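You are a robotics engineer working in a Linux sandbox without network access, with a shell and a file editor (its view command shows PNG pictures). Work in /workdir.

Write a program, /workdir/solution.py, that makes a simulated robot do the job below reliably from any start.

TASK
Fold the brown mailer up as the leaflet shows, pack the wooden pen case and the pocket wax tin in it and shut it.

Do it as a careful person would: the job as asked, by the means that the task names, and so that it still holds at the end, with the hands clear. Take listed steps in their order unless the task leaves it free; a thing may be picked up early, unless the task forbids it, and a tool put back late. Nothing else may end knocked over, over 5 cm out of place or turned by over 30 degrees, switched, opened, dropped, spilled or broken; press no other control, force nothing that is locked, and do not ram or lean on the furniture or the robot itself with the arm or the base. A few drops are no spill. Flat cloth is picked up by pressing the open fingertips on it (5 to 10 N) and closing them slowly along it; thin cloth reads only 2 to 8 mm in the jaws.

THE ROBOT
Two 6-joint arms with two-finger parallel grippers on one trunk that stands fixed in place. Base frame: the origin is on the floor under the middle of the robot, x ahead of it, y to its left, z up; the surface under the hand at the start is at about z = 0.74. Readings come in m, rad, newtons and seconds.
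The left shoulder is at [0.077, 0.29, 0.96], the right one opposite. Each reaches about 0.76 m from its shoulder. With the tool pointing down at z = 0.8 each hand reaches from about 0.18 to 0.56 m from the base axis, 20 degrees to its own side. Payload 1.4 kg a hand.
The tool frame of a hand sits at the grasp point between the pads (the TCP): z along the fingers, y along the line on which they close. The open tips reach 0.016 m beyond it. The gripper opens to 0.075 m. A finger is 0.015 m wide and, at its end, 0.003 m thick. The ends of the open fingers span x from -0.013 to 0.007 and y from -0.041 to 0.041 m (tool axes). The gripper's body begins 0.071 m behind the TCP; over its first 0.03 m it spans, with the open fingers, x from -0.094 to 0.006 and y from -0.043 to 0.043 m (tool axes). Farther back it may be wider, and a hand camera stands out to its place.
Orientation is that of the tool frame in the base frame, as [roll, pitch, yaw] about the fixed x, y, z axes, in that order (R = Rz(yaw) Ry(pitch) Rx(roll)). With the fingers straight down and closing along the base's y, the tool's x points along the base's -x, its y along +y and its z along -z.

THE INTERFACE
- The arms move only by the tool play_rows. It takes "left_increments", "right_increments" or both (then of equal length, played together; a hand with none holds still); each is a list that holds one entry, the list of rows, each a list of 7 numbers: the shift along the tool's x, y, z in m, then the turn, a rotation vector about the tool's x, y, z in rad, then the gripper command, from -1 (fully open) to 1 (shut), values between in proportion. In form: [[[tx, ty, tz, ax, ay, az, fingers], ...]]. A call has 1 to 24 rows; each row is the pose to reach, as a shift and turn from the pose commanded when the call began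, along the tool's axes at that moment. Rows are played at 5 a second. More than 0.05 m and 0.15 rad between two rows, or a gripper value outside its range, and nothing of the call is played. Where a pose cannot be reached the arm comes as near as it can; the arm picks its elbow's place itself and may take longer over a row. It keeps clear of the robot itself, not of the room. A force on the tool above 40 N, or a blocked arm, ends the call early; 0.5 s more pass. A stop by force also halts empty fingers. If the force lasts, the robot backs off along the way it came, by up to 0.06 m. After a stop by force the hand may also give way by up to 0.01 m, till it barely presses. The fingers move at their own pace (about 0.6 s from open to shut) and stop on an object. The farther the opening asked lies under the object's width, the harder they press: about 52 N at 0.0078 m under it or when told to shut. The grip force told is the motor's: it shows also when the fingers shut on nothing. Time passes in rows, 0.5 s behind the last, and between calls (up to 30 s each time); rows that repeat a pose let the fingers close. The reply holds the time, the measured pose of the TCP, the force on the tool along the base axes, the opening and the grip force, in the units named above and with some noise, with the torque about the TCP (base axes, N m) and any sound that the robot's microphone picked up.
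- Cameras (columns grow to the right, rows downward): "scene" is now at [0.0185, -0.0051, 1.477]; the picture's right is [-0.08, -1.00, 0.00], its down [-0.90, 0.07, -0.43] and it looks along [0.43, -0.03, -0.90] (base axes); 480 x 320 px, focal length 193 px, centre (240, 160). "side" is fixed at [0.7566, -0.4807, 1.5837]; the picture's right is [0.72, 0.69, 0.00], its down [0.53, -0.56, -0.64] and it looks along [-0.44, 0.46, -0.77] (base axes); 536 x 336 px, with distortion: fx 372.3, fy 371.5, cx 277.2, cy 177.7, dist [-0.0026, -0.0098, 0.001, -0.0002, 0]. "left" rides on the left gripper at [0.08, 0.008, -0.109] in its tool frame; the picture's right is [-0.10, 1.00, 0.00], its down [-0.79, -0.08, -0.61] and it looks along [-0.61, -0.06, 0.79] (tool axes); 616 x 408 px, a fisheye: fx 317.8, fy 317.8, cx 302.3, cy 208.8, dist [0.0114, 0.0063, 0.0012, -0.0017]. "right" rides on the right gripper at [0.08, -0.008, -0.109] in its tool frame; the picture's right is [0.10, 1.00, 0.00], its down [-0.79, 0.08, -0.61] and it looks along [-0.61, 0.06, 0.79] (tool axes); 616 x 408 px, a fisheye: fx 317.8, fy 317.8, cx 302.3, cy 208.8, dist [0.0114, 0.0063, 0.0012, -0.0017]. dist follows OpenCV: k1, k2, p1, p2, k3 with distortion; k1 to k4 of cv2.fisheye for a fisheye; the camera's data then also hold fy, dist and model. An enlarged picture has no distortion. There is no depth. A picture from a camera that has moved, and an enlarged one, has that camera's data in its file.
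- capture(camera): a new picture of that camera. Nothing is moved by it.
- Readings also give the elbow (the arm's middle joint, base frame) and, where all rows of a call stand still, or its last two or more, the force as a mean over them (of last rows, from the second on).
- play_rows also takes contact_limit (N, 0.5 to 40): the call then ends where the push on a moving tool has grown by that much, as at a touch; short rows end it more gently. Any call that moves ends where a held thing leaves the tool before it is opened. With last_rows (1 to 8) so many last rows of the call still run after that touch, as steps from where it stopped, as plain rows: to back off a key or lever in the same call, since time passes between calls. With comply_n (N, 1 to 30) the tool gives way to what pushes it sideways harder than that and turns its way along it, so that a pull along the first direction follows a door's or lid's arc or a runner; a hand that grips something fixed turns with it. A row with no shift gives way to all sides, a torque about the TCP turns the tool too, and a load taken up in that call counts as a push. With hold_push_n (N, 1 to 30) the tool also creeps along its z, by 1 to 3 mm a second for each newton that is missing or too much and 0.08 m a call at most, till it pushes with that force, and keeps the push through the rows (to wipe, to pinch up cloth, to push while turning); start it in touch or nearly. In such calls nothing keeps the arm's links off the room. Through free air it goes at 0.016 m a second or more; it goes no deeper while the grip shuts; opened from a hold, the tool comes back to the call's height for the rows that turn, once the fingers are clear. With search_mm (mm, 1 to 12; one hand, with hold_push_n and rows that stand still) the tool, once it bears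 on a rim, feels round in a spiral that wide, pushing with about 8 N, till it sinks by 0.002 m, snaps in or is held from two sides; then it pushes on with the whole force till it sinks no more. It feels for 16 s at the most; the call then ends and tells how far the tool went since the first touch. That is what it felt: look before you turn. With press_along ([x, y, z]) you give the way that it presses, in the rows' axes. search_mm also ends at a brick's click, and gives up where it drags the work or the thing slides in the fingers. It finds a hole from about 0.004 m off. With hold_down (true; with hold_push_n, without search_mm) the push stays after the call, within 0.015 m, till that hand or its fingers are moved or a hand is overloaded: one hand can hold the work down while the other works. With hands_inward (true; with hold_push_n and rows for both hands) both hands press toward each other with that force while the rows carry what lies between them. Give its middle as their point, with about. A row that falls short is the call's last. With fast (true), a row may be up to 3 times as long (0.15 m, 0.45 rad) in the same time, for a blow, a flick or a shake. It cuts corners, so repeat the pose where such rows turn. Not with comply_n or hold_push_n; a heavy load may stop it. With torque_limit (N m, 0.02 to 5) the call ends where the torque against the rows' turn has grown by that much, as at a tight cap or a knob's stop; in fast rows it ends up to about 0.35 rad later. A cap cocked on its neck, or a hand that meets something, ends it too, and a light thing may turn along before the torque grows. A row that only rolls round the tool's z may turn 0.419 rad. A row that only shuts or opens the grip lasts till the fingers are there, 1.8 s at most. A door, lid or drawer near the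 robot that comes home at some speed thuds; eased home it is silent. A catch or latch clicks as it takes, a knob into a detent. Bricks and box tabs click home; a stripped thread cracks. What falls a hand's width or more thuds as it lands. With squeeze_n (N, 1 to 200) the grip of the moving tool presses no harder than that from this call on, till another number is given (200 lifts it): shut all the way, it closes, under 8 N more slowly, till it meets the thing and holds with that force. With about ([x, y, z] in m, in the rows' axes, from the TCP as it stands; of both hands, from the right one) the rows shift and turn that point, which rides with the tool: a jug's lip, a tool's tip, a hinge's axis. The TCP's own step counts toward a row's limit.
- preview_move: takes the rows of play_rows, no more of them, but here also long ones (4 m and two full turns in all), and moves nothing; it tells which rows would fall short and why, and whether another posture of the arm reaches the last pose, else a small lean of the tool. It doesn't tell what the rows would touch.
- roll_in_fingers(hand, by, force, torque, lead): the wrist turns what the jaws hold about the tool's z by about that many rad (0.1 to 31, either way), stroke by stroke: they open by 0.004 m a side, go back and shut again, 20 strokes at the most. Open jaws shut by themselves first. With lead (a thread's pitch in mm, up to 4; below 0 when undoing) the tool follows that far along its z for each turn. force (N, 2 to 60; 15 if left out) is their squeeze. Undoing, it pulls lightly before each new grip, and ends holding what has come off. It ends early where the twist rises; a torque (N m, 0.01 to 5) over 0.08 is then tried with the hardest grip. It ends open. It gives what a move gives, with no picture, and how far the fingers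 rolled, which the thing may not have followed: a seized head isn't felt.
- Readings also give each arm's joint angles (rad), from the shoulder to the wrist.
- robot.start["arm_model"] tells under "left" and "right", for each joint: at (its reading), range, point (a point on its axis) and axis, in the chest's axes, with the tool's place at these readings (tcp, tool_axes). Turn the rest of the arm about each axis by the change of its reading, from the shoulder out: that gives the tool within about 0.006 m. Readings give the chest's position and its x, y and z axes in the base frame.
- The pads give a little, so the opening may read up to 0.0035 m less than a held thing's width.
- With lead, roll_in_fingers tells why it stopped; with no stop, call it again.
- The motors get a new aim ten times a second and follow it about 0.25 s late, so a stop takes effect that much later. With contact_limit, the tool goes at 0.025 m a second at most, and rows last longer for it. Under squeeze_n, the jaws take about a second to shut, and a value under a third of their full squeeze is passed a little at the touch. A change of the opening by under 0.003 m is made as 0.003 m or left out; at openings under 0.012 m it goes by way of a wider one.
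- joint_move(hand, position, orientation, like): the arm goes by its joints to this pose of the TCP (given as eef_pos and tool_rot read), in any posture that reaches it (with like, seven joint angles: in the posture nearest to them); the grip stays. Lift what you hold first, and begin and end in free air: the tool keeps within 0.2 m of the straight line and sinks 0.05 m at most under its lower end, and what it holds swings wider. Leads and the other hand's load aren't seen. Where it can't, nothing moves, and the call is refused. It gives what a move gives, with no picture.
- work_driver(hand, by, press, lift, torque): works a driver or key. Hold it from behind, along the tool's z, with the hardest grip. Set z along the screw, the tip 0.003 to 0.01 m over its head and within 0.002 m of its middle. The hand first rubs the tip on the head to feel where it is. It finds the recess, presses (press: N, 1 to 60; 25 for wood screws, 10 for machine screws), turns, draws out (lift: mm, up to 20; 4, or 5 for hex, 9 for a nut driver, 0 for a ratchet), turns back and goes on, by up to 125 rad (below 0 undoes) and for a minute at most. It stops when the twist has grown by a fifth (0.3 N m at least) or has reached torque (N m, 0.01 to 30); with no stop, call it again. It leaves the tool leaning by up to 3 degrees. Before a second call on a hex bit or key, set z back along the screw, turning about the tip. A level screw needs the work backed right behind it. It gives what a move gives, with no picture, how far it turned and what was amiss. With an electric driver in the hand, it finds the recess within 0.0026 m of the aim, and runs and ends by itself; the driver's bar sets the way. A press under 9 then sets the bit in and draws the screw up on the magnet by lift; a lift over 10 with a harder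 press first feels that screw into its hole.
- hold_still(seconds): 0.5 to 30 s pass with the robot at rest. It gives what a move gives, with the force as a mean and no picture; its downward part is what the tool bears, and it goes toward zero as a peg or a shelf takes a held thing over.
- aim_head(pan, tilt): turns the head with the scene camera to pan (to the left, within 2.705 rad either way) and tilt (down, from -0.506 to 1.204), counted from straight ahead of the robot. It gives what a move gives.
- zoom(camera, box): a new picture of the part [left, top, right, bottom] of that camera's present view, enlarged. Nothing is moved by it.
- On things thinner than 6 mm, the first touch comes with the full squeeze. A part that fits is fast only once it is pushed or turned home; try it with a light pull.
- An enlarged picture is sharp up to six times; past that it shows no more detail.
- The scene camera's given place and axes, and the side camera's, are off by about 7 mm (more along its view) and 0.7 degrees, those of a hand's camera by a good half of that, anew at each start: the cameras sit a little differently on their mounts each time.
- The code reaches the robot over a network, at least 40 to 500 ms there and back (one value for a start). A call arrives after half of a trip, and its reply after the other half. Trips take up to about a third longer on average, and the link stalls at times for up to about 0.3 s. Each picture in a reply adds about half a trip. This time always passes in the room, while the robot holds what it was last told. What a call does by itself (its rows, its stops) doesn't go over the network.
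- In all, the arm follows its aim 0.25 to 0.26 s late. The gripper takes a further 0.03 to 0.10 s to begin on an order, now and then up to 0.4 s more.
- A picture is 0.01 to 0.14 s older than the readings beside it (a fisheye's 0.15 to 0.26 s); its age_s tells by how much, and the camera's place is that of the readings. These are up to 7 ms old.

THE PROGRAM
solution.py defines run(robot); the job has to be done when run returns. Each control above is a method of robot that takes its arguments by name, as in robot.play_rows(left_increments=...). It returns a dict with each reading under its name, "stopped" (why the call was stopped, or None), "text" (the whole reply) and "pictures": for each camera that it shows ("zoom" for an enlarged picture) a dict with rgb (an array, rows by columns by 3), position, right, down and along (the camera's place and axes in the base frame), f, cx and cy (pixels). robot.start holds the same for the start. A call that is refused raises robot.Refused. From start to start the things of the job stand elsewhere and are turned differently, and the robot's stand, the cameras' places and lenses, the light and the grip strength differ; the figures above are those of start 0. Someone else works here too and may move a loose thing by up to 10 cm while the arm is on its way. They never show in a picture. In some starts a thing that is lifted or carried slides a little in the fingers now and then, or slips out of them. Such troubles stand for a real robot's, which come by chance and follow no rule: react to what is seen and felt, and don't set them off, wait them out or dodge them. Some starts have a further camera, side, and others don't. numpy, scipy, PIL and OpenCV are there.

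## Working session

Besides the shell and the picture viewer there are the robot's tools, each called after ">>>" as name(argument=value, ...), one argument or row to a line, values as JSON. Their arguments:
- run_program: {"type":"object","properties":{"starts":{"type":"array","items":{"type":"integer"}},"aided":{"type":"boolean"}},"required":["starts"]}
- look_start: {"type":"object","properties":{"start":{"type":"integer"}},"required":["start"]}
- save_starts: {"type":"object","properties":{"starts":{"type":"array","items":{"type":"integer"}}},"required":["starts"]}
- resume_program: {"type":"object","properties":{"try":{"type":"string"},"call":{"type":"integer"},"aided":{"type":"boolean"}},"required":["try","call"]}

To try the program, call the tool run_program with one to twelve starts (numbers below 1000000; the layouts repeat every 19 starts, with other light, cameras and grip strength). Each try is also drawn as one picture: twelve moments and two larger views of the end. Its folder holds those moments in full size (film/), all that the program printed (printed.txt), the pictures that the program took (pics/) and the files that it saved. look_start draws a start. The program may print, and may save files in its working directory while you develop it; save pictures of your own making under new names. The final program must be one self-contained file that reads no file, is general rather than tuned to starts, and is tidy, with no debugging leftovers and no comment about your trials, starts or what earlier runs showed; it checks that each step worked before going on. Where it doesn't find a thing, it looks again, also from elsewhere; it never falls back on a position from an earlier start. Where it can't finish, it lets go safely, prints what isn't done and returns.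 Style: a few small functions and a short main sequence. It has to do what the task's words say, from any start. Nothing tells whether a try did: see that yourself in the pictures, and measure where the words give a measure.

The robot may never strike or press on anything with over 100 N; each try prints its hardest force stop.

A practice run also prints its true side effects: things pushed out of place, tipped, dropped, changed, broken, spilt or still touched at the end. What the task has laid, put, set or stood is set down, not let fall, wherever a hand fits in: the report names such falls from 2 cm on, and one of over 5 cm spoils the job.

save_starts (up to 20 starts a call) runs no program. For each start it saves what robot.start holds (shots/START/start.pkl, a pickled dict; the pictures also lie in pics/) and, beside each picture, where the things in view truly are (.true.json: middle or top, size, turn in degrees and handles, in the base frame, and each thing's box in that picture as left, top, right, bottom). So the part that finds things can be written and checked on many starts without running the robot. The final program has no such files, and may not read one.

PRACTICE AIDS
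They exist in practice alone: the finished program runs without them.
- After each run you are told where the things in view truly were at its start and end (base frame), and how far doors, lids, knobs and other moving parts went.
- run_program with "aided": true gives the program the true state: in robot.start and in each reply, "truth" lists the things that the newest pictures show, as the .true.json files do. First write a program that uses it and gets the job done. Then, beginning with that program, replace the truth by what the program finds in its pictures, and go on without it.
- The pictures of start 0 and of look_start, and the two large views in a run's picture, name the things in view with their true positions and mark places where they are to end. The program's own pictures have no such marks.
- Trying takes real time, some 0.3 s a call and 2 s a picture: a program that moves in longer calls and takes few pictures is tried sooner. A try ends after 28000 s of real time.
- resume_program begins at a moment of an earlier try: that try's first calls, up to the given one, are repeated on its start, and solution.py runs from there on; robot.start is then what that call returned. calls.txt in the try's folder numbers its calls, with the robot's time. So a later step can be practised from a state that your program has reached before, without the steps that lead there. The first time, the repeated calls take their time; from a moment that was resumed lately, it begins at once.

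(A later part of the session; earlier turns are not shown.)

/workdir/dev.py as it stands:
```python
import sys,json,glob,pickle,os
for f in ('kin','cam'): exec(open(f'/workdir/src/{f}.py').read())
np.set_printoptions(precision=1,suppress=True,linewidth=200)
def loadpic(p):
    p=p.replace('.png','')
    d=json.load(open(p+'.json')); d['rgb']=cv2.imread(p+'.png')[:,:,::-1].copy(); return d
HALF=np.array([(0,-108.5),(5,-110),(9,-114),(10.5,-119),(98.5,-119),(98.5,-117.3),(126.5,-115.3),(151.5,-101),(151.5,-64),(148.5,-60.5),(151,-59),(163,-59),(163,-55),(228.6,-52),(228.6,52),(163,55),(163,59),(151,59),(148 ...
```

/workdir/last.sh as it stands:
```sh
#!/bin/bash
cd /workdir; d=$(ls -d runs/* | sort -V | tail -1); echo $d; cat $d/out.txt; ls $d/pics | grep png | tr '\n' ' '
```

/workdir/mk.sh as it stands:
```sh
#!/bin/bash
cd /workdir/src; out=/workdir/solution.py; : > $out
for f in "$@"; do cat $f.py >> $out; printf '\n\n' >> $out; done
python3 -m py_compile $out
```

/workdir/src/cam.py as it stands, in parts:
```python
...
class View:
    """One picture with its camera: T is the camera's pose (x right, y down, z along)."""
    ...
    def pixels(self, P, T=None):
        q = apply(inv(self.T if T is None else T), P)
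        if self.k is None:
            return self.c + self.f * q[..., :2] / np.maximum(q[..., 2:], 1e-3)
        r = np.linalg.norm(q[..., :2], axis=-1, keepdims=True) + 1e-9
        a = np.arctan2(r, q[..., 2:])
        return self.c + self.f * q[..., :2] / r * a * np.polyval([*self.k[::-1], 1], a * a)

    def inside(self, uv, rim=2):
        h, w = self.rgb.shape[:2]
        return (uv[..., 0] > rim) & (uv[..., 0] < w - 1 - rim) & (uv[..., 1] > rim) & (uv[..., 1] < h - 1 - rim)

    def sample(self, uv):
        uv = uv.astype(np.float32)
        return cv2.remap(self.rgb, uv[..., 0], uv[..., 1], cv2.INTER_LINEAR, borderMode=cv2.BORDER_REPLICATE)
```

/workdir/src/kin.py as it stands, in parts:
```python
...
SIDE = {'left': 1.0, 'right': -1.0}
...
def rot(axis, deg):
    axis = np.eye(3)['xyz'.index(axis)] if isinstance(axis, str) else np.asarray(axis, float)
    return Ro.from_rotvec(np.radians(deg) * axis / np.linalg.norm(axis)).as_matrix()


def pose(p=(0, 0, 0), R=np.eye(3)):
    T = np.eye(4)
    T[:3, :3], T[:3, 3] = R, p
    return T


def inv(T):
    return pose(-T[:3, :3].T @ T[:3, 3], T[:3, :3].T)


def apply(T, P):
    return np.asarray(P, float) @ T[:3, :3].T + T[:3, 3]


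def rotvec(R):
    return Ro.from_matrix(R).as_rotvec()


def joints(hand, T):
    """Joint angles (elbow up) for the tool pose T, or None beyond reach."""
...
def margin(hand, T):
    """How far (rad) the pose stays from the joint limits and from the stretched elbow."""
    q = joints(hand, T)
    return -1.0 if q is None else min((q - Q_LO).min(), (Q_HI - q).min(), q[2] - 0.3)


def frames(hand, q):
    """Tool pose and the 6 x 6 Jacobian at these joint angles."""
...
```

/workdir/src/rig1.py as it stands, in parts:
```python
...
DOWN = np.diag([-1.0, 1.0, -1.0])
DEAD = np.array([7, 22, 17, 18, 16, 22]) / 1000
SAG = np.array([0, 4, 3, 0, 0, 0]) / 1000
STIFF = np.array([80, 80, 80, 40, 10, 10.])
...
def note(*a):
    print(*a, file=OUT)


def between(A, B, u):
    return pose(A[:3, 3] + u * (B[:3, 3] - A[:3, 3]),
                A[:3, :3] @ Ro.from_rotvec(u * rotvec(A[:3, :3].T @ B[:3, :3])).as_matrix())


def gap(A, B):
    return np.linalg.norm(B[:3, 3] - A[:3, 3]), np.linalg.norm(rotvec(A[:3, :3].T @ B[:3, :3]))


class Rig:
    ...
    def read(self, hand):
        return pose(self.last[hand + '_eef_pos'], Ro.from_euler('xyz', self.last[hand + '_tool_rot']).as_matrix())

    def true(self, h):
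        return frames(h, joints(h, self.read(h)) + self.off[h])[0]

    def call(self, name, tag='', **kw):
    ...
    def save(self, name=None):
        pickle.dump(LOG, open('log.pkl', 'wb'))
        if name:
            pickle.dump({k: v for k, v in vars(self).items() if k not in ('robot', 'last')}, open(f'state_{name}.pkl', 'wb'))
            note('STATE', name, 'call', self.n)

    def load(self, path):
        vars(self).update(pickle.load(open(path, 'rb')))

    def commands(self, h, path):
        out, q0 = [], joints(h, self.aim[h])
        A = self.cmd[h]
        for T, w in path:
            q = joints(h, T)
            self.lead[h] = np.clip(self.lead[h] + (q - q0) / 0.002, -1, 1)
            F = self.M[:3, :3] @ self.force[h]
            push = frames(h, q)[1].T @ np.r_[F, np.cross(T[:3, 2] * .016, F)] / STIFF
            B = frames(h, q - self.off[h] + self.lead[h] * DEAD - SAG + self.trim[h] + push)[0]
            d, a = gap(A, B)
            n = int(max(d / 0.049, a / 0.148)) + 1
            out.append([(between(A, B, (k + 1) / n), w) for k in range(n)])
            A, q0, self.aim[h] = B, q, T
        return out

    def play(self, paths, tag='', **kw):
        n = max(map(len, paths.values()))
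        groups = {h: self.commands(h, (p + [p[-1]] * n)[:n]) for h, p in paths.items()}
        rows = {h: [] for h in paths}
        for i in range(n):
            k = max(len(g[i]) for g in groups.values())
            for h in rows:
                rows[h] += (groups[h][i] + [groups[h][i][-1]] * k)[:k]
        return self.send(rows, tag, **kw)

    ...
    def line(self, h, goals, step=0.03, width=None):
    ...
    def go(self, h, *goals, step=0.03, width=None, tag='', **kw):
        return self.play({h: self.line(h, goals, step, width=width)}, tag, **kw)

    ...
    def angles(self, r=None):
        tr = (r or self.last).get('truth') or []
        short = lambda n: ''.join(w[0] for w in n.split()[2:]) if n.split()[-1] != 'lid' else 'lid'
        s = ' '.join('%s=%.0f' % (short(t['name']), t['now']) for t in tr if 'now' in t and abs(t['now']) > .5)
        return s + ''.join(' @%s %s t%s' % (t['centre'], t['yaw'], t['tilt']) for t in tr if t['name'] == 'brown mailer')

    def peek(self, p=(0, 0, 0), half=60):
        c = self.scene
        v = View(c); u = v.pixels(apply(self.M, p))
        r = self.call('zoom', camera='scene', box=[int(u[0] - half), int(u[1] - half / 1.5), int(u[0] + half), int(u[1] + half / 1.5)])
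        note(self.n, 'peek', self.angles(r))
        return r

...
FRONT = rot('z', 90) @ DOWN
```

```bash
/workdir/last.sh
```

```text
runs/006_start15
18  r tip [234.1  -8.2  34.4] err [ 1.  -8.9 -2.6] dq [  9.4 -11.8   0.3  30.3  26.6   4.8] F [0.3, 0.3, 1.7] w 0.04  @[0.349, 0.056, 0.741] -104.0 t0
    ftip [246.4 -10.2  17.4]
19 10 r tip [233.2  -2.1  26.9] err [ 0.2 -3.  -0.2] dq [  6.6 -15.    6.8  26.9  18.1  -0.4] F [-2.2, 1.2, 3.0] w 0.04  @[0.349, 0.056, 0.741] -104.0 t0
    ftip [245.3  -3.8   9.8]
20 5 r tip [232.6   3.3  22.7] err [-0.4  2.3  0.5] dq [  5.8 -15.2   9.9  25.9  18.9   1.4] F [-2.5, 1.1, 2.6] w 0.04  @[0.349, 0.056, 0.741] -104.0 t0
    ftip [244.7   1.8   5.5]
21 2 r tip [232.8   4.4  19.1] err [-0.2  3.3 -0.1] dq [  4.8 -12.8   9.4  21.2  19.4  -0.4] F [-2.7, 0.5, 3.3] w 0.04  @[0.349, 0.056, 0.741] -104.0 t0
    ftip [244.9   2.9   1.9]
22 -1 r tip [232.5   4.4  17.3] err [-0.4  3.4  1. ] dq [  3.8 -15.9  10.9  20.8  15.6   2.5] F [-2.9, 1.2, 5.1] w 0.04  @[0.349, 0.056, 0.741] -104.0 t0
    ftip [244.5   3.    0.1]
STATE c call 23
24 238 r tip [229.5   3.3  17.2] err [3.6 2.  0.9] dq [-28.5 -16.2  -9.3  13.  -22.9  -5.1] F [0.4, -7.8, 5.9] w 0.0398  @[0.349, 0.056, 0.741] -104.0 t0
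    ftip [241.4   1.6  -0.1]
25 232 r tip [224.3   2.8  16.9] err [4.4 1.6 0.7] dq [-30.  -16.8 -10.4  22.4 -20.8  -7.3] F [0.1, -8.3, 7.0] w 0.0398  @[0.349, 0.056, 0.741] -104.0 t0
    ftip [236.3   1.   -0.3]
26 226 r tip [218.7   2.8  17.1] err [4.8 1.7 0.9] dq [-31.3 -17.4 -14.3  33.6 -21.8 -12.9] F [-0.2, -8.4, 6.5] w 0.0398  @[0.349, 0.056, 0.741] -104.0 t0
    ftip [230.7   1.1  -0.1]
27 220 r tip [213.7  -0.7  17. ] err [ 5.8 -1.7  0.8] dq [-32.4 -18.3  -8.   41.1 -25.6 -20.2] F [-0.9, -9.0, 8.1] w 0.0398  @[0.35, 0.057, 0.741] -104.0 t0
    ftip [225.7  -2.5  -0.2]
28 214 r tip [209.8  -1.1  17.4] err [ 7.8 -2.1  1.2] dq [-39.7 -21.5  -7.3  54.8 -26.5 -22.4] F [-1.5, -10.9, 7.8] w 0.04  @[0.35, 0.061, 0.741] -104.0 t0
    ftip [221.8  -3.1   0.2]
29 208 r tip [205.2  -1.7  17.1] err [ 9.2 -2.7  1. ] dq [-43.9 -22.4  -4.6  59.8 -26.7 -21.2] F [-2.2, -14.9, 11.0] w 0.04  @[0.351, 0.065, 0.741] -104.0 t0
    ftip [217.3  -4.    0. ]
024_zoom.png 031_right.png 040_right.png 
```

```bash
cd /workdir; sed -i 's/u = v.pixels(apply(self.M, p))/u = v.pixels(apply(self.M, np.array(p) \/ 1000))/' src/rig1.py
python3 - <<'E'
s=open('/workdir/src/rig1.py').read()
s=s.replace("""        for T, w in path:
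            q = joints(h, T)
""","""        for T, w, *F in path:
            if F:
                self.force[h] = np.array(F[0], float)
            q = joints(h, T)
""")
open('/workdir/src/rig1.py','w').write(s)
E
cat > src/e2.py <<'E'
def run(robot):
    g = Rig(robot)
    g.load('/workdir/runs/006_start15/state_c.pkl')
    R = rot('y', 55) @ FRONT
    w = .04; tip = (0.001, -w / 2 - .001, .016)
    at = lambda x, y, z: g.at(x, y, z, R, tip)
    def show(t):
        T = g.true('right')
        note(g.n, t, 'ftip', apply(inv(g.M) @ T, tip) * 1000, 'err', (inv(g.M) @ (T - g.aim['right']))[:3, 3] * 1000, g.last['right_wrist_force'], g.last['left_wrist_force'], g.angles())
    g.go('right', at(227, 0, 0), step=.003); show('at')
    L = g.aim['left']; N = 7
    def arc(angles):
        a = np.radians(angles)
        g.play({'right': [(at(168.8 + 59 * np.cos(b), 0, 60 * np.sin(b)), w, [-N * np.cos(b), 0, -N * np.sin(b)]) for b in a],
                'left': [(L, 0, [N * np.cos(b) * .6, 0, -15]) for b in a]}); show(angles[-1])
    arc([0, 0]); g.save('d')
    arc([3, 6, 9]); arc([12, 16, 20]); arc([25, 30, 35]); arc([40, 45, 50])
    g.call('capture', camera='right'); g.peek((200, 0, 0))
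    g.force['right'] = np.zeros(3)
    g.go('right', at(250, 0, 60), step=.01); show('off')
    g.call('hold_still', seconds=5); show('5s')
    g.call('capture', camera='right'); g.peek((200, 0, 0))
    g.save('e')
E
./mk.sh kin cam rig1 e2
```

```text
(no output)
```

>>> resume_program(
  try="runs/006_start15",
  call=23,
  aided=true,
)

```text
start 15: the program ran to its end; ended at 56 s after 12 calls; force stops 0; side effects: order box is still touched; picture: runs/007_start15/film.png
truly, at the start (base frame, m): brown mailer middle [0.35, 0.056, 0.741], turned -104.0 degrees; wooden pen case middle [0.527, -0.205, 0.749], turned 79.0 degrees; brown mailer inside top [0.353, 0.055, 0.743], turned -104.0 degrees; pocket wax tin middle [0.469, 0.436, 0.749], turned -19.0 degrees; brown mailer right inner wall middle [0.303, -0.137, 0.741], turned to 0.0 degrees (shut 90.0, open 0.0); brown mailer right wall top middle [0.311, -0.105, 0.741], turned to 0.0 degrees (shut 90.0, open 0.0); brown mailer left inner wall middle [0.396, 0.249, 0.741], turned to 0.0 degrees (shut 90.0, open 0.0); brown mailer left front ear middle [0.294, 0.196, 0.741], turned to -0.0 degrees (shut 90.0, open 0.0); brown mailer right outer wall middle [0.319, -0.072, 0.741], turned to -0.0 degrees (shut 90.0, open 0.0); brown mailer left wall top middle [0.388, 0.217, 0.741], turned to 0.0 degrees (shut 90.0, open 0.0); brown mailer right back ear middle [0.405, -0.084, 0.741], turned to 0.0 degrees (shut 90.0, open 0.0); brown mailer left outer wall middle [0.38, 0.184, 0.741], turned to -0.0 degrees (shut 90.0, open 0.0); brown mailer right front ear middle [0.236, -0.043, 0.741], turned to -0.0 degrees (shut 90.0, open 0.0); brown mailer right lid wing middle [0.493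, -0.094, 0.741], turned to 0.0 degrees (shut 90.0, open 0.0)
truly, at the end (base frame, m): brown mailer middle [0.349, 0.056, 0.741], turned -104.0 degrees; wooden pen case middle [0.527, -0.205, 0.749], turned 79.0 degrees; brown mailer inside top [0.353, 0.055, 0.743], turned -104.0 degrees; pocket wax tin middle [0.469, 0.436, 0.749], turned -19.0 degrees; brown mailer left outer wall middle [0.38, 0.184, 0.742], turned to 0.0 degrees (shut 90.0, open 0.0); brown mailer back wall middle [0.435, 0.035, 0.741], turned to 0.0 degrees (shut 90.0, open 0.0); brown mailer left back ear middle [0.462, 0.155, 0.742], turned to 0.0 degrees (shut 90.0, open 0.0); brown mailer right inner wall middle [0.303, -0.137, 0.742], turned to 0.0 degrees (shut 90.0, open 0.0); brown mailer left wall top middle [0.388, 0.217, 0.742], turned to -0.0 degrees (shut 90.0, open 0.0); brown mailer front wall middle [0.264, 0.076, 0.742], turned to 0.0 degrees (shut 90.0, open 0.0); brown mailer left front ear middle [0.294, 0.196, 0.742], turned to 0.0 degrees (shut 90.0, open 0.0); brown mailer right wall top middle [0.311, -0.105, 0.742], turned to 0.0 degrees (shut 90.0, open 0.0); brown mailer left inner wall middle [0.396, 0.249, 0.742], turned to -0.0 degrees (shut 90.0, open 0.0); brown mailer right outer wall middle [0.319, -0.072, 0.742], turned to 0.0 degrees (shut 90.0, open 0.0); brown mailer left lid wing middle [0.546, 0.124, 0.742], turned to 0.0 degrees (shut 90.0, open 0.0); brown mailer right back ear middle [0.405, -0.084, 0.742], turned to 0.0 degrees (shut 90.0, open 0.0)
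truly, parts that move: brown mailer right inner wall turns from 90 (shut) to 0 (open) degrees: 0 at the start, 0 to 0 on the way, 0 at the end; brown mailer right wall top turns from 90 (shut) to 0 (open) degrees: 0 at the start, 0 to 0 on the way, 0 at the end; brown mailer left inner wall turns from 90 (shut) to 0 (open) degrees: 0 at the start, 0 to 0 on the way, -0 at the end; brown mailer left front ear turns from 90 (shut) to 0 (open) degrees: -0 at the start, -0 to -0 on the way, 0 at the end; brown mailer right outer wall turns from 90 (shut) to 0 (open) degrees: -0 at the start, -0 to -0 on the way, 0 at the end; brown mailer left wall top turns from 90 (shut) to 0 (open) degrees: 0 at the start, 0 to 0 on the way, -0 at the end; brown mailer right back ear turns from 90 (shut) to 0 (open) degrees: 0 at the start, 0 to 0 on the way, 0 at the end; brown mailer left outer wall turns from 90 (shut) to 0 (open) degrees: -0 at the start, -0 to -0 on the way, 0 at the end
```

```bash
/workdir/last.sh
```

```text
runs/007_start15
24 at ftip [227.9  -1.8  -0.2] err [ 0.9 -1.6 -0.2] [0.7, -2.7, 1.9] [-0.4, 1.3, 15.6]  @[0.349, 0.056, 0.741] -104.0 t0
25 0 ftip [227.4  -4.1   0.5] err [-0.4 -3.7  0.5] [-0.5, -2.5, 0.5] [2.3, 3.1, 15.5]  @[0.349, 0.056, 0.741] -104.0 t0
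STATE d call 25
26 9 ftip [221.9  -3.6  13.2] err [-4.8 -3.3  3.8] [0.2, -0.5, -3.3] [1.9, 4.1, 14.2]  @[0.349, 0.056, 0.741] -104.0 t0
27 20 ftip [218.7  -4.3  22.9] err [-5.2 -3.8  2.4] [2.6, -1.4, -4.0] [0.4, 3.5, 15.0]  @[0.349, 0.056, 0.741] -104.0 t0
28 35 ftip [214.4  -2.8  32.7] err [-3.  -2.5 -1.7] [2.6, -2.0, -3.2] [0.1, 2.9, 16.0]  @[0.349, 0.056, 0.741] -104.0 t0
29 50 ftip [209.4  -2.5  37.7] err [ 1.7 -2.4 -8.2] [2.7, -1.9, -4.0] [-0.7, 4.3, 16.6]  @[0.349, 0.056, 0.741] -104.0 t0
31 peek  @[0.349, 0.056, 0.741] -104.0 t0
32 off ftip [249.8   6.6  61. ] err [-0.3  6.1  1.1] [-0.7, 1.5, -2.5] [-1.3, 3.4, 15.6]  @[0.349, 0.056, 0.741] -104.0 t0
33 5s ftip [250.5   4.7  61.4] err [0.4 4.2 1.4] [-0.7, 0.8, -3.4] [-0.1, 3.6, 16.5]  @[0.349, 0.056, 0.741] -104.0 t0
35 peek  @[0.349, 0.056, 0.741] -104.0 t0
STATE e call 35
033_right.png 042_right.png 043_zoom.png 047_right.png 048_zoom.png 
```

```bash
cd /workdir; python3 - <<'E'
s=open('/workdir/src/rig1.py').read()
a=s.index("    def commands(");b=s.index("    def play(")
s=s[:a]+'''    def wanted(self, h, T):
        q, F = joints(h, T), self.M[:3, :3] @ self.force[h]
        return q + frames(h, q)[1].T @ np.r_[F, np.cross(T[:3, 2] * .016, F)] / STIFF

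    def commands(self, h, path):
        out, q0 = [], self.q0.get(h) if hasattr(self, 'q0') else None
        if q0 is None:
            q0 = self.wanted(h, self.aim[h])
        A = self.cmd[h]
        for T, w, *F in path:
            if F:
                self.force[h] = np.array(F[0], float)
            q = self.wanted(h, T)
            self.lead[h] = np.clip(self.lead[h] + (q - q0) / 0.002, -1, 1)
            B = frames(h, q - self.off[h] + self.lead[h] * DEAD - SAG + self.trim[h])[0]
            d, a = gap(A, B)
            n = int(max(d / 0.049, a / 0.148)) + 1
            out.append([(between(A, B, (k + 1) / n), w) for k in range(n)])
            A, q0, self.aim[h] = B, q, T
        self.q0 = {**getattr(self, 'q0', {}), h: q0}
        return out

'''+s[b:]
open('/workdir/src/rig1.py','w').write(s)
E
sed -i "s/g.go('right', at(227, 0, 0), step=.003); show('at')/g.go('right', at(228, 0, 0), step=.003); show('at')/; s/168.8 + 59 \*/168.8 + 58 */" src/e2.py; ./mk.sh kin cam rig1 e2
```

```text
(no output)
```

>>> resume_program(
  try="runs/006_start15",
  call=23,
  aided=true,
)

```text
start 15: the program ran to its end; ended at 56 s after 12 calls; force stops 0; side effects: order box is still touched; picture: runs/008_start15/film.png
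truly, at the start (base frame, m): brown mailer middle [0.35, 0.056, 0.741], turned -104.0 degrees; wooden pen case middle [0.527, -0.205, 0.749], turned 79.0 degrees; brown mailer inside top [0.353, 0.055, 0.743], turned -104.0 degrees; pocket wax tin middle [0.469, 0.436, 0.749], turned -19.0 degrees; brown mailer right inner wall middle [0.303, -0.137, 0.741], turned to 0.0 degrees (shut 90.0, open 0.0); brown mailer right wall top middle [0.311, -0.105, 0.741], turned to 0.0 degrees (shut 90.0, open 0.0); brown mailer left inner wall middle [0.396, 0.249, 0.741], turned to 0.0 degrees (shut 90.0, open 0.0); brown mailer left front ear middle [0.294, 0.196, 0.741], turned to -0.0 degrees (shut 90.0, open 0.0); brown mailer right outer wall middle [0.319, -0.072, 0.741], turned to -0.0 degrees (shut 90.0, open 0.0); brown mailer left wall top middle [0.388, 0.217, 0.741], turned to 0.0 degrees (shut 90.0, open 0.0); brown mailer right back ear middle [0.405, -0.084, 0.741], turned to 0.0 degrees (shut 90.0, open 0.0); brown mailer left outer wall middle [0.38, 0.184, 0.741], turned to -0.0 degrees (shut 90.0, open 0.0); brown mailer right front ear middle [0.236, -0.043, 0.741], turned to -0.0 degrees (shut 90.0, open 0.0); brown mailer right lid wing middle [0.493, -0.094, 0.741], turned to 0.0 degrees (shut 90.0, open 0.0)
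truly, at the end (base frame, m): brown mailer middle [0.349, 0.056, 0.741], turned -104.0 degrees; wooden pen case middle [0.527, -0.205, 0.749], turned 79.0 degrees; brown mailer inside top [0.353, 0.055, 0.743], turned -104.0 degrees; pocket wax tin middle [0.469, 0.436, 0.749], turned -19.0 degrees; brown mailer left outer wall middle [0.38, 0.184, 0.742], turned to 0.0 degrees (shut 90.0, open 0.0); brown mailer back wall middle [0.435, 0.035, 0.742], turned to 0.0 degrees (shut 90.0, open 0.0); brown mailer left back ear middle [0.462, 0.155, 0.742], turned to 0.0 degrees (shut 90.0, open 0.0); brown mailer right inner wall middle [0.303, -0.137, 0.742], turned to 0.1 degrees (shut 90.0, open 0.0); brown mailer left wall top middle [0.388, 0.217, 0.742], turned to -0.0 degrees (shut 90.0, open 0.0); brown mailer front wall middle [0.264, 0.077, 0.742], turned to 0.0 degrees (shut 90.0, open 0.0); brown mailer left front ear middle [0.294, 0.196, 0.742], turned to 0.0 degrees (shut 90.0, open 0.0); brown mailer right wall top middle [0.311, -0.105, 0.742], turned to 0.1 degrees (shut 90.0, open 0.0); brown mailer left inner wall middle [0.396, 0.249, 0.742], turned to -0.0 degrees (shut 90.0, open 0.0); brown mailer right outer wall middle [0.319, -0.072, 0.741], turned to -0.0 degrees (shut 90.0, open 0.0); brown mailer left lid wing middle [0.546, 0.124, 0.742], turned to 0.0 degrees (shut 90.0, open 0.0); brown mailer right back ear middle [0.405, -0.084, 0.742], turned to 0.0 degrees (shut 90.0, open 0.0)
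truly, parts that move: brown mailer right inner wall turns from 90 (shut) to 0 (open) degrees: 0 at the start, 0 to 0.1 on the way, 0.1 at the end; brown mailer right wall top turns from 90 (shut) to 0 (open) degrees: 0 at the start, 0 to 0.1 on the way, 0.1 at the end; brown mailer left inner wall turns from 90 (shut) to 0 (open) degrees: 0 at the start, 0 to 0 on the way, -0 at the end; brown mailer left front ear turns from 90 (shut) to 0 (open) degrees: -0 at the start, -0 to -0 on the way, 0 at the end; brown mailer right outer wall turns from 90 (shut) to 0 (open) degrees: -0 at the start, -0 to -0 on the way, -0 at the end; brown mailer left wall top turns from 90 (shut) to 0 (open) degrees: 0 at the start, 0 to 0 on the way, -0 at the end; brown mailer right back ear turns from 90 (shut) to 0 (open) degrees: 0 at the start, 0 to 0 on the way, 0 at the end; brown mailer left outer wall turns from 90 (shut) to 0 (open) degrees: -0 at the start, -0 to -0 on the way, 0 at the end
```

```bash
/workdir/last.sh
```

```text
runs/008_start15
24 at ftip [228.1  -2.7   0.2] err [ 0.2 -2.5  0.2] [-0.1, -1.6, -0.4] [0.2, -0.5, 14.3]  @[0.349, 0.056, 0.741] -104.0 t0
25 0 ftip [226.1   5.3   1.1] err [-0.6  5.1  1.1] [-3.5, -8.0, -3.4] [-0.2, 4.5, 13.4]  @[0.349, 0.056, 0.741] -104.0 t0
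STATE d call 25
26 9 ftip [220.4  -2.2  12. ] err [-5.4 -1.9  2.6] [2.0, -0.5, -3.8] [-0.4, 4.8, 14.7]  @[0.349, 0.056, 0.741] -104.0 t0
27 20 ftip [217.9  -2.8  22.4] err [-5.1 -2.5  1.9] [2.1, -1.8, -3.9] [0.6, 3.6, 13.4]  @[0.349, 0.056, 0.741] -104.0 t0
28 35 ftip [213.7  -2.7  33. ] err [-2.8 -2.6 -1.4] [2.7, -2.0, -3.0] [-0.6, -0.5, 16.0]  @[0.349, 0.056, 0.741] -104.0 t0
29 50 ftip [209.5  -4.   37.6] err [ 2.3 -3.9 -8.4] [3.2, -1.7, -4.2] [-1.6, -0.2, 15.8]  @[0.349, 0.056, 0.741] -104.0 t0
31 peek  @[0.349, 0.056, 0.741] -104.0 t0
32 off ftip [249.2   6.1  61. ] err [-1.   5.6  1.1] [-0.8, 1.6, -2.5] [-3.1, 0.4, 15.1]  @[0.349, 0.056, 0.741] -104.0 t0
33 5s ftip [250.3   4.4  61.6] err [0.1 3.9 1.6] [0.4, 1.6, -3.7] [-2.0, 0.4, 14.0]  @[0.349, 0.056, 0.741] -104.0 t0
35 peek  @[0.349, 0.056, 0.741] -104.0 t0
STATE e call 35
034_right.png 042_right.png 043_zoom.png 048_right.png 049_zoom.png 
```

```bash
cd /workdir
cat > an6.py <<'E'
exec(open('dev.py').read())
np.set_printoptions(precision=2)
def tip_pixel(grey,guess):
    u0,v0=np.round(guess).astype(int)-[22,22]
    crop=cv2.resize(cv2.GaussianBlur(grey[v0:v0+56,u0:u0+44],(0,0),.6),None,fx=4,fy=4,interpolation=cv2.INTER_CUBIC)
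    dark=np.percentile(crop[-40:],10)
    n,lab=cv2.connectedComponents((crop<(dark+np.median(crop[:100]))/2).astype(np.uint8))
    ys,xs=np.nonzero(lab==np.bincount(lab[-20:].ravel())[1:].argmax()+1)
    top=np.sort(ys)[12]
    return np.array([u0+(xs[ys<top+20].mean()+.5)/4-.5,v0+(top+.5)/4-.5])
for h in SIDE:
    D=[]
    for s in range(19):
        d=pickle.load(open(f'shots/{s}/start.pkl','rb'));v=View(d['pictures'][h])
        E=pose(d[h+'_eef_pos'],Ro.from_euler('xyz',d[h+'_tool_rot']).as_matrix())
        nom=v.pixels(apply(E,[[.007,-.039,.016],[.007,.039,.016]]))
        m=np.array([tip_pixel(v.rgb.mean(2),p) for p in nom]);D.append((m-nom).ravel())
    D=np.array(D);print(h,nom.ravel(),inv(E)@v.T,sep='\n');print(D.T);print('mean',np.median(D,0),D.mean(0),D.std(0))
    for f in sorted(glob.glob(f'runs/003_start15/pics/*_{h}.png'))[:5]:
        v=View(loadpic(f));print((np.array([tip_pixel(v.rgb.mean(2),p) for p in nom])-nom).ravel())
E
python3 an6.py
```

```text
left
[216.62 176.09 382.69 161.94]
[[-0.1  -0.79 -0.61  0.08]
 [ 1.   -0.08 -0.06  0.01]
 [ 0.   -0.61  0.79 -0.11]
 [ 0.    0.    0.    1.  ]]
[[  3.77  -3.16  -2.   -19.08  -1.84  -4.75  -0.96  -1.86  -1.21   0.72 -11.51  10.97  -0.92  -3.29  -6.84  -2.43  -1.8    7.16  10.  ]
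 [  0.23   9.11   1.59  -2.89   1.45   2.    -4.66   1.24   0.65  -2.67  11.72  -2.66   0.81  -4.72   8.38   8.02   5.94   5.12  -0.21]
 [ 10.04  -2.42  -4.04  -8.61   8.42 -18.18   0.55  -7.36  10.46   7.39 -15.74   8.35   5.94  -7.71  -7.98  -1.1   -1.63  -3.66   8.03]
 [ -1.1    7.58   2.8   13.16   2.03 -15.59  -4.92   1.18   0.34  -3.17  12.31  -1.8    1.01  -4.     7.73   6.99   6.69   5.05   0.43]]
mean [-1.84  1.24 -1.63  1.18] [-1.53  2.02 -1.01  1.93] [6.7  4.68 8.45 6.5 ]
[-0.8   5.04  1.28  3.68]
[-0.66  4.79  2.9   3.68]
[-0.72  4.54  1.2   3.43]
[-0.78  4.54  1.19  3.68]
[-0.66  4.54  1.16  3.43]
right
[217.32 163.05 384.   176.94]
[[ 0.1  -0.79 -0.61  0.08]
 [ 1.    0.08  0.06 -0.01]
 [ 0.   -0.61  0.79 -0.11]
 [ 0.    0.    0.    1.  ]]
[[ -1.49  -4.09 -12.57   2.33  -6.39 -19.16  -6.25  -0.53 -10.75  -1.81  -2.67   7.36  -0.66  -0.96 -20.16   0.41   4.9    4.22  -5.41]
 [  1.89   5.85   3.91  10.43   4.54 -12.37   7.8   -1.93  -3.96   1.65 -22.6    5.1   17.52  -1.83 -22.18   5.37  -2.13 -22.06  22.08]
 [ -2.86   2.5   -3.07   0.69 -10.76  -0.69  -7.14   5.23  -9.16  -0.18   7.45  18.62   2.41   2.8   -4.51   8.3    5.18   3.43  -3.97]
 [  2.24   5.64   5.31   9.24   4.77   9.29   7.35  -0.9   -3.86   2.4    7.79   5.79  17.07  -1.38   7.27   6.11  -0.72   3.6   13.19]]
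mean [-1.81  1.89  0.69  5.64] [-3.88 -0.15  0.75  5.27] [ 7.27 12.06  6.69  4.98]
[-0.03  2.33  8.46  3.19]
[0.09 2.58 8.46 3.19]
[-0.15  2.33  8.33  3.19]
[0.01 2.08 8.43 3.19]
[-0.04  2.33  8.34  2.94]
```

```bash
cd /workdir; cat > src/flat.py <<'E'
from scipy.optimize import least_squares

TABLE = 0.74
# Right half of the flat blank's outline: X along the box, Y toward the lid, from the middle of its floor.
HALF = np.array([(0, -108.5), (5, -110), (9, -114), (10.5, -119), (98.5, -119), (98.5, -117.3), (126.5, -115.4),
                 (151.6, -101), (151.5, -64), (148.5, -60.5), (151, -59), (163, -59), (163, -55), (228.6, -52),
                 (228.6, 52), (163, 55), (163, 59), (151, 59), (148.5, 60.5), (151.5, 64), (151.5, 101), (126.5, 115.3),
                 (98.5, 117.3), (98.5, 120), (91, 120), (91, 122), (97, 123), (108, 128), (119.8, 138.2), (130.7, 153.2),
                 (142, 169.3), (142, 207), (91, 224.6), (91, 232), (85.3, 232), (85.3, 267), (83.8, 274.5), (79.5, 281),
                 (73, 285.5), (65.3, 287), (0, 287)]) / 1000
OUTLINE = np.r_[HALF, HALF[-2:0:-1] * [-1, 1]]


def nudge(x):
    return pose(x[:3], Ro.from_rotvec(x[3:6]).as_matrix())


def planar(x, y, deg):
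    return pose([x, y, TABLE], rot('z', deg))


def along_outline(poly, step=0.004):
    """Points along a closed polygon and its outward normals there."""
    P, N = [], []
    for a, b in zip(poly, np.roll(poly, -1, 0)):
        length = np.linalg.norm(b - a)
        for u in np.arange(0.003, length - 0.002, step) if length > 0.007 else []:
            P.append([*(a + u * (b - a) / length), 0.0028])
            N.append([(b - a)[1] / length, (a - b)[0] / length, 0])
    return np.array(P), np.array(N)


RIM, RIM_OUT = along_outline(OUTLINE)


def rim_edges(view, T, reach):
    """Where brown card meets grey table near each point of the outline, seen from the camera pose T."""
    uv = view.pixels(RIM, T)
    t = view.pixels(RIM + 0.001 * np.cross(RIM_OUT, [0, 0, 1]), T) - uv
    t /= np.linalg.norm(t, axis=1, keepdims=True) + 1e-9
    n = t[:, ::-1] * [1, -1]
    n *= np.sign(((view.pixels(RIM + 0.001 * RIM_OUT, T) - uv) * n).sum(1))[:, None]
    s = np.arange(-reach - 4, reach + 8.1, 0.5)
    c = sum(view.sample(uv[:, None] + s[None, :, None] * n[:, None] + k * t[:, None]) for k in (-1, 0, 1)) / 3
    warm = c[..., 0] - c[..., 2]
    drop = (warm[:, 6:-18] - warm[:, 10:-14]) * (c[:, 24:, 2] > 1.15 * c[:, :-24, 2])
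    k, i = np.clip(drop.argmax(1), 1, drop.shape[1] - 2), np.arange(len(uv))
    a, b, c = drop[i, k - 1], drop[i, k], drop[i, k + 1]
    shift = s[8:-16][k] + 0.5 * np.clip((a - c) / (2 * (a - 2 * b + c) - 1e-6), -1, 1)
    return uv + shift[:, None] * n, n, view.inside(uv, 4) & (b > 8)


def fit_rim(view, T, reaches, free=nudge, size=6):
    """Camera pose in the flat blank's frame, its information matrix and the number of edge points that agree."""
    for reach in reaches:
        e, n, ok = rim_edges(view, T, reach)
        if ok.sum() < 20:
            return T, np.eye(size), 0
        step = (lambda x: T @ free(x)) if size == 6 else (lambda x: free(x) @ T)
        r = least_squares(lambda x: ((view.pixels(RIM[ok], step(x)) - e[ok]) * n[ok]).sum(1), np.zeros(size),
                          loss='cauchy', f_scale=max(reach / 6, 0.5), x_scale=0.02, max_nfev=25)
        T = step(r.x)
    return T, r.jac.T @ r.jac, int((abs(r.fun) < 1).sum())


def slide(x):
    return pose([x[0], x[1], 0], rot('z', np.degrees(x[2])))


def top_view(view, z, cell, x=(0.05, 0.85), y=(-0.65, 0.65)):
    """The picture laid on a level plane (rows along x, columns along y), the grid, and which cells it shows."""
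    X, Y = np.meshgrid(np.arange(*x, cell), np.arange(*y, cell), indexing='ij')
    P = np.stack([X, Y, np.full(X.shape, z)], -1)
    uv, eye = view.pixels(P), view.T[:3, 3]
    clear = eye[0] + (X - eye[0]) * (eye[2] - 0.89) / (eye[2] - z) > 0.165
    return view.sample(uv), P, view.inside(uv) & (clear | (eye[2] < 1.3))


def table_tint(rgb, P, seen):
    """Log colour ratios (red to blue, green to blue) of the grey table."""
    c = np.log(rgb[seen & (abs(P[..., 0] - 0.42) < 0.2) & (abs(P[..., 1]) < 0.42)] + 4)
    c = c[c[:, 2] > np.percentile(c[:, 2], 45)]
    return np.median(c[:, :2] - c[:, 2:], 0)


def find_blank(view):
    """Pose of the flat blank in a head picture and how well its shape matches (0 to 1)."""
    cell = 0.005
    rgb, P, seen = top_view(view, TABLE + 0.003, cell)
    c = np.log(rgb + 4)
    brown = np.clip((c[..., 0] - c[..., 2] - table_tint(rgb, P, seen)[0] - 0.27) / 0.12, -1, 1) * seen
    brown = cv2.copyMakeBorder(brown.astype(np.float32), 64, 64, 64, 64, cv2.BORDER_CONSTANT)
    best = (-1,)
    for deg in range(0, 360, 3):
        shape = np.zeros((129, 129), np.uint8)
        cv2.fillPoly(shape, [np.round((OUTLINE @ rot('z', deg)[:2, :2].T / cell + 64)[:, ::-1] * 8).astype(np.int32)], 1, shift=3)
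        ring = cv2.dilate(shape, np.ones((11, 11), np.uint8)) - shape
        score = cv2.matchTemplate(brown, (shape / shape.sum() - ring / ring.sum()).astype(np.float32) / 2, cv2.TM_CCORR)
        i = np.unravel_index(score.argmax(), score.shape)
        best = max(best, (score[i], deg, i))
    M = planar(*P[best[2]][:2], best[1])
    T = fit_rim(view, inv(M) @ view.T, (8, 4, 3), slide, 3)[0]
    return view.T @ inv(T), float(best[0])


def tip_pixel(grey, guess):
    """The end of the dark finger that stands up into the picture near this pixel."""
    u0, v0 = np.round(guess).astype(int) - 24
    crop = cv2.resize(cv2.GaussianBlur(grey[v0:v0 + 60, u0:u0 + 48], (0, 0), 0.6), None, fx=4, fy=4, interpolation=cv2.INTER_CUBIC)
    labels = cv2.connectedComponents((crop < (np.percentile(crop[-40:], 10) + np.median(crop[:100])) / 2).astype(np.uint8))[1]
    ys, xs = np.nonzero(labels == np.bincount(labels[-20:].ravel(), minlength=2)[1:].argmax() + 1)
    if len(ys) < 50:
        return guess
    top = np.sort(ys)[12]
    return np.array([u0 + (xs[ys < top + 20].mean() + 0.5) / 4 - 0.5, v0 + (top + 0.5) / 4 - 0.5])


TIPS = np.array([[0.0055, -0.0392, 0.0155], [0.0055, 0.0392, 0.0155]])
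E
cat > t_find.py <<'E'
exec(open('dev.py').read()); exec(open('src/flat.py').read())
import time
for s in range(19):
    d=pickle.load(open(f'shots/{s}/start.pkl','rb'));v=View(d['pictures']['scene'])
    t=time.time();M,sc=find_blank(v)
    tr=[x for f in glob.glob(f'shots/{s}/pics/*.true.json') for x in json.load(open(f))['things'] if x['name']=='brown mailer'][0]
    print(s,round(sc,2),(M[:2,3]-tr['centre'][:2])*1000,round(np.degrees(np.arctan2(M[1,0],M[0,0]))-tr['yaw'],1),round(time.time()-t,1),end=' | ')
ims=[]
for s in range(19):
    d=pickle.load(open(f'shots/{s}/start.pkl','rb'));v=View(d['pictures']['scene'])
    rgb,P,seen=top_view(v,.74,.0035,(0,.95),(-.65,.65));im=np.ascontiguousarray(rgb[::-1,::-1].astype(np.uint8))
    for x in np.arange(0,.95,.1): im[min(len(im)-1,len(im)-1-int(x/.0035)),::4]=(255,0,0)
    im[::4,186]=(255,0,0);cv2.putText(im,str(s),(5,20),0,.7,(255,255,255),2);ims.append(im)
ims.append(ims[0]*0)
cv2.imwrite('my/a.png',np.vstack([np.hstack(ims[i:i+5]) for i in range(0,20,5)])[:,:,::-1])
E
python3 t_find.py
```

```text
0 0.65 [23.1 14.1] 1.4 0.1 | 1 0.86 [7.1 0.3] -0.1 0.1 | 2 0.61 [-3.3 -7.3] 0.3 0.1 | 3 0.65 [-6.8 11. ] -0.2 0.1 | 4 0.73 [-1.9  2. ] 0.2 0.1 | 5 0.69 [-0.4 -2.3] -0.5 0.1 | 6 0.62 [10.2  9.3] 0.3 0.1 | 7 0.82 [11.9 -4.1] 0.2 0.1 | 8 0.73 [-8.3  6.7] 0.0 0.1 | 9 0.71 [-2.2 12. ] 0.9 0.1 | 10 0.7 [-9.1 -8.7] 0.7 0.1 | 11 0.74 [4.9 4.1] 0.9 0.1 | 12 0.77 [10.1 -5.1] -0.4 0.1 | 13 0.8 [1.6 5.3] -0.7 0.1 | 14 0.86 [7.9 0.2] 0.2 0.1 | 15 0.8 [17.6 -8.5] -0.1 0.1 | 16 0.67 [ 5.8 -5.8] -0.3 0.1 | 17 0.49 [-3. -5.] 0.2 0.1 | 18 0.73 [-1.  -7.6] 0.5 0.1 | 
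```

View /workdir/my/a.png

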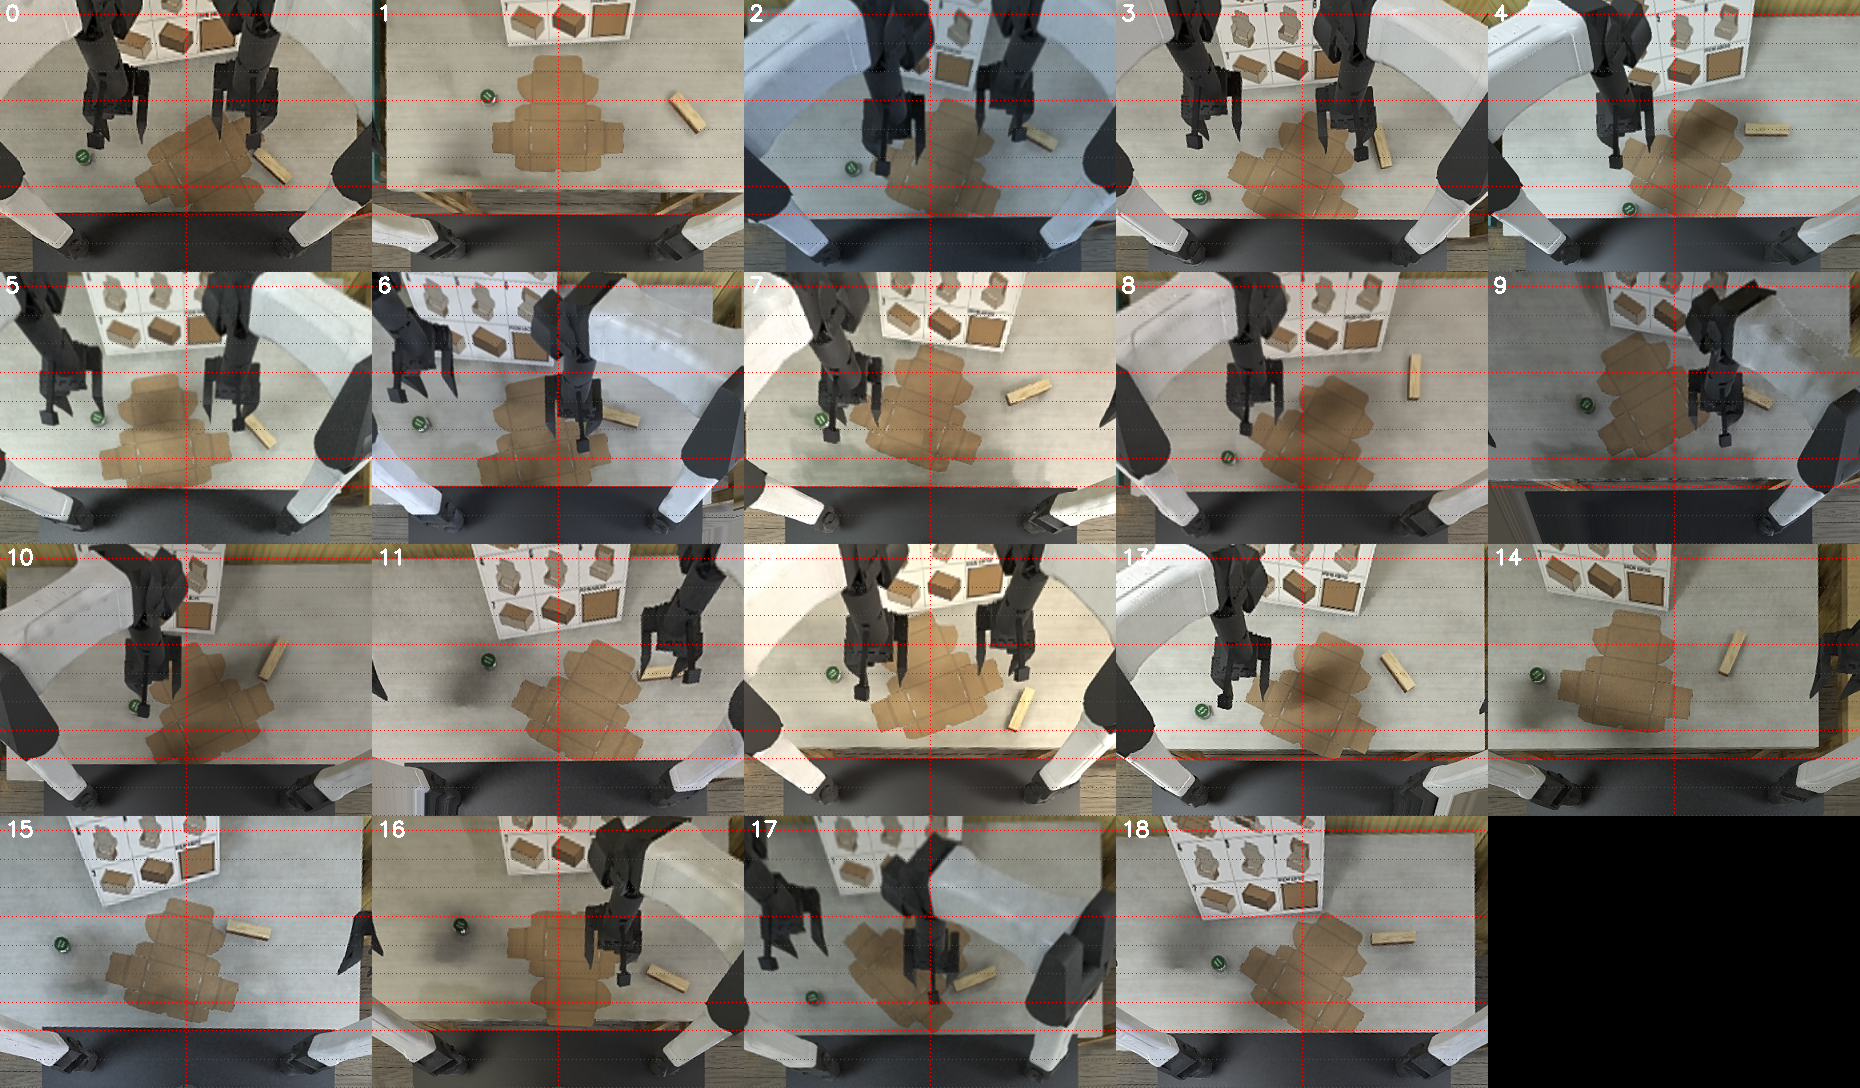

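```bash
cd /workdir
cat > src/calib.py <<'E'
def survey_poses(hand, centre):
    s = SIDE[hand]
    x, y = np.clip(centre[0], 0.33, 0.40), s * np.clip(s * centre[1], -0.04, 0.12)
    table = [(0, 0.05, 0.90, 0, 0, 0), (0, 0.14, 0.84, -90, 0, 0), (0, 0.04, 0.83, -90, -40, 0), (0.03, 0.02, 0.83, -30, -15, -25),
             (-0.02, 0.08, 0.83, 0, -45, 0), (-0.01, 0.10, 0.84, 45, 0, 0), (-0.02, 0.12, 0.84, -45, 20, 0), (-0.03, 0.02, 0.83, -60, 0, 15)]
    return [pose([x + dx, y + s * dy, z], rot('y', pitch) @ rot('x', s * roll) @ rot('z', s * yaw) @ DOWN)
            for dx, dy, z, yaw, roll, pitch in table]


def survey(g, hand, M):
    """Pictures of the flat blank from several postures: what the joints read and where the camera truly was."""
    shots, tips, drift = [], [], np.eye(4)
    for T in survey_poses(hand, M[:3, 3]):
        if margin(hand, T) < 0.08:
            continue
        g.go(hand, T, step=0.04, tag='survey')
        view = View(g.call('capture', camera=hand, tag='cal')['pictures'][hand])
        tool = g.read(hand)
        C, info, count = fit_rim(view, inv(M) @ drift @ view.T, (40, 25, 12, 6, 3, 3))
        guess = view.pixels(apply(tool, TIPS))
        tips.append([tip_pixel(view.rgb.mean(2), p) for p in guess])
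        note(hand, count, np.round(np.sqrt(np.diag(np.linalg.inv(info))) * 1000, 2))
        if count > 70:
            drift = M @ C @ inv(view.T)
            shots.append((joints(hand, tool), g.lead[hand].copy(), C, info, count))
    view.rgb = None
    return dict(shots=shots, tips=np.median(tips, 0), view=view, mount=inv(tool) @ view.T)


def solve_hands(data, M):
    """Joint zero errors and camera mounts of both hands, and the blank's pose, that explain the survey."""
    def parts(x):
        return M @ slide(x[:3]), {h: x[3 + 12 * i:15 + 12 * i] for i, h in enumerate(SIDE)}

    def residuals(x):
        B, hands = parts(x)
        out = []
        for h, p in hands.items():
            d, mount = data[h], data[h]['mount'] @ nudge(p[6:])
            for q, lead, C, info, count in d['shots']:
                E = inv(B @ C) @ frames(h, q + p[:6])[0] @ mount
                spread = np.linalg.inv(info) + np.diag([0.0008] * 3 + [0.003] * 3) ** 2
                out += list(np.linalg.solve(np.linalg.cholesky(spread), np.r_[E[:3, 3], rotvec(E[:3, :3])]))
            out += list((d['view'].pixels(TIPS, mount) - d['tips']).ravel() / 0.5)
            out += list(p / np.repeat([0.025, 0.003, 0.005], [6, 3, 3]))
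        return np.array(out)

    r = least_squares(residuals, np.zeros(27), loss='soft_l1', f_scale=2, x_scale=0.01)
    B, hands = parts(r.x)
    return B, {h: p[:6] for h, p in hands.items()}, {h: nudge(p[6:]) for h, p in hands.items()}, r.fun
E
cat > src/e3.py <<'E'
PARK = {h: pose([.27, .42 * s, .97], DOWN) for h, s in SIDE.items()}
def run(robot):
    g = Rig(robot)
    g.play({h: g.line(h, [PARK[h]], 0.04) for h in SIDE})
    g.call('aim_head', pan=0, tilt=1.1)
    g.scene = g.call('capture', camera='scene')['pictures']['scene']
    M, score = find_blank(View(g.scene)); note(score)
    data = {}
    for h in SIDE:
        data[h] = survey(g, h, M)
        g.go(h, PARK[h], step=.04)
    pickle.dump(({h: {k: (vars(v) if k == 'view' else v) for k, v in d.items()} for h, d in data.items()}, M), open('cal.pkl', 'wb'))
    g.M, g.off, g.mount, res = solve_hands(data, M)
    note(g.M[:2, 3] * 1000, np.degrees(np.arctan2(g.M[1, 0], g.M[0, 0])), g.angles(), res.std())
    for h in SIDE:
        note(g.off[h] * 1000, g.mount[h][:3, 3] * 1000, rotvec(g.mount[h][:3, :3]) * 1000)
        g.aim[h] = g.true(h)
    g.q0 = {}
    g.save('cal')
E
./mk.sh kin cam rig1 flat calib e3
```

```text
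(no output)
```

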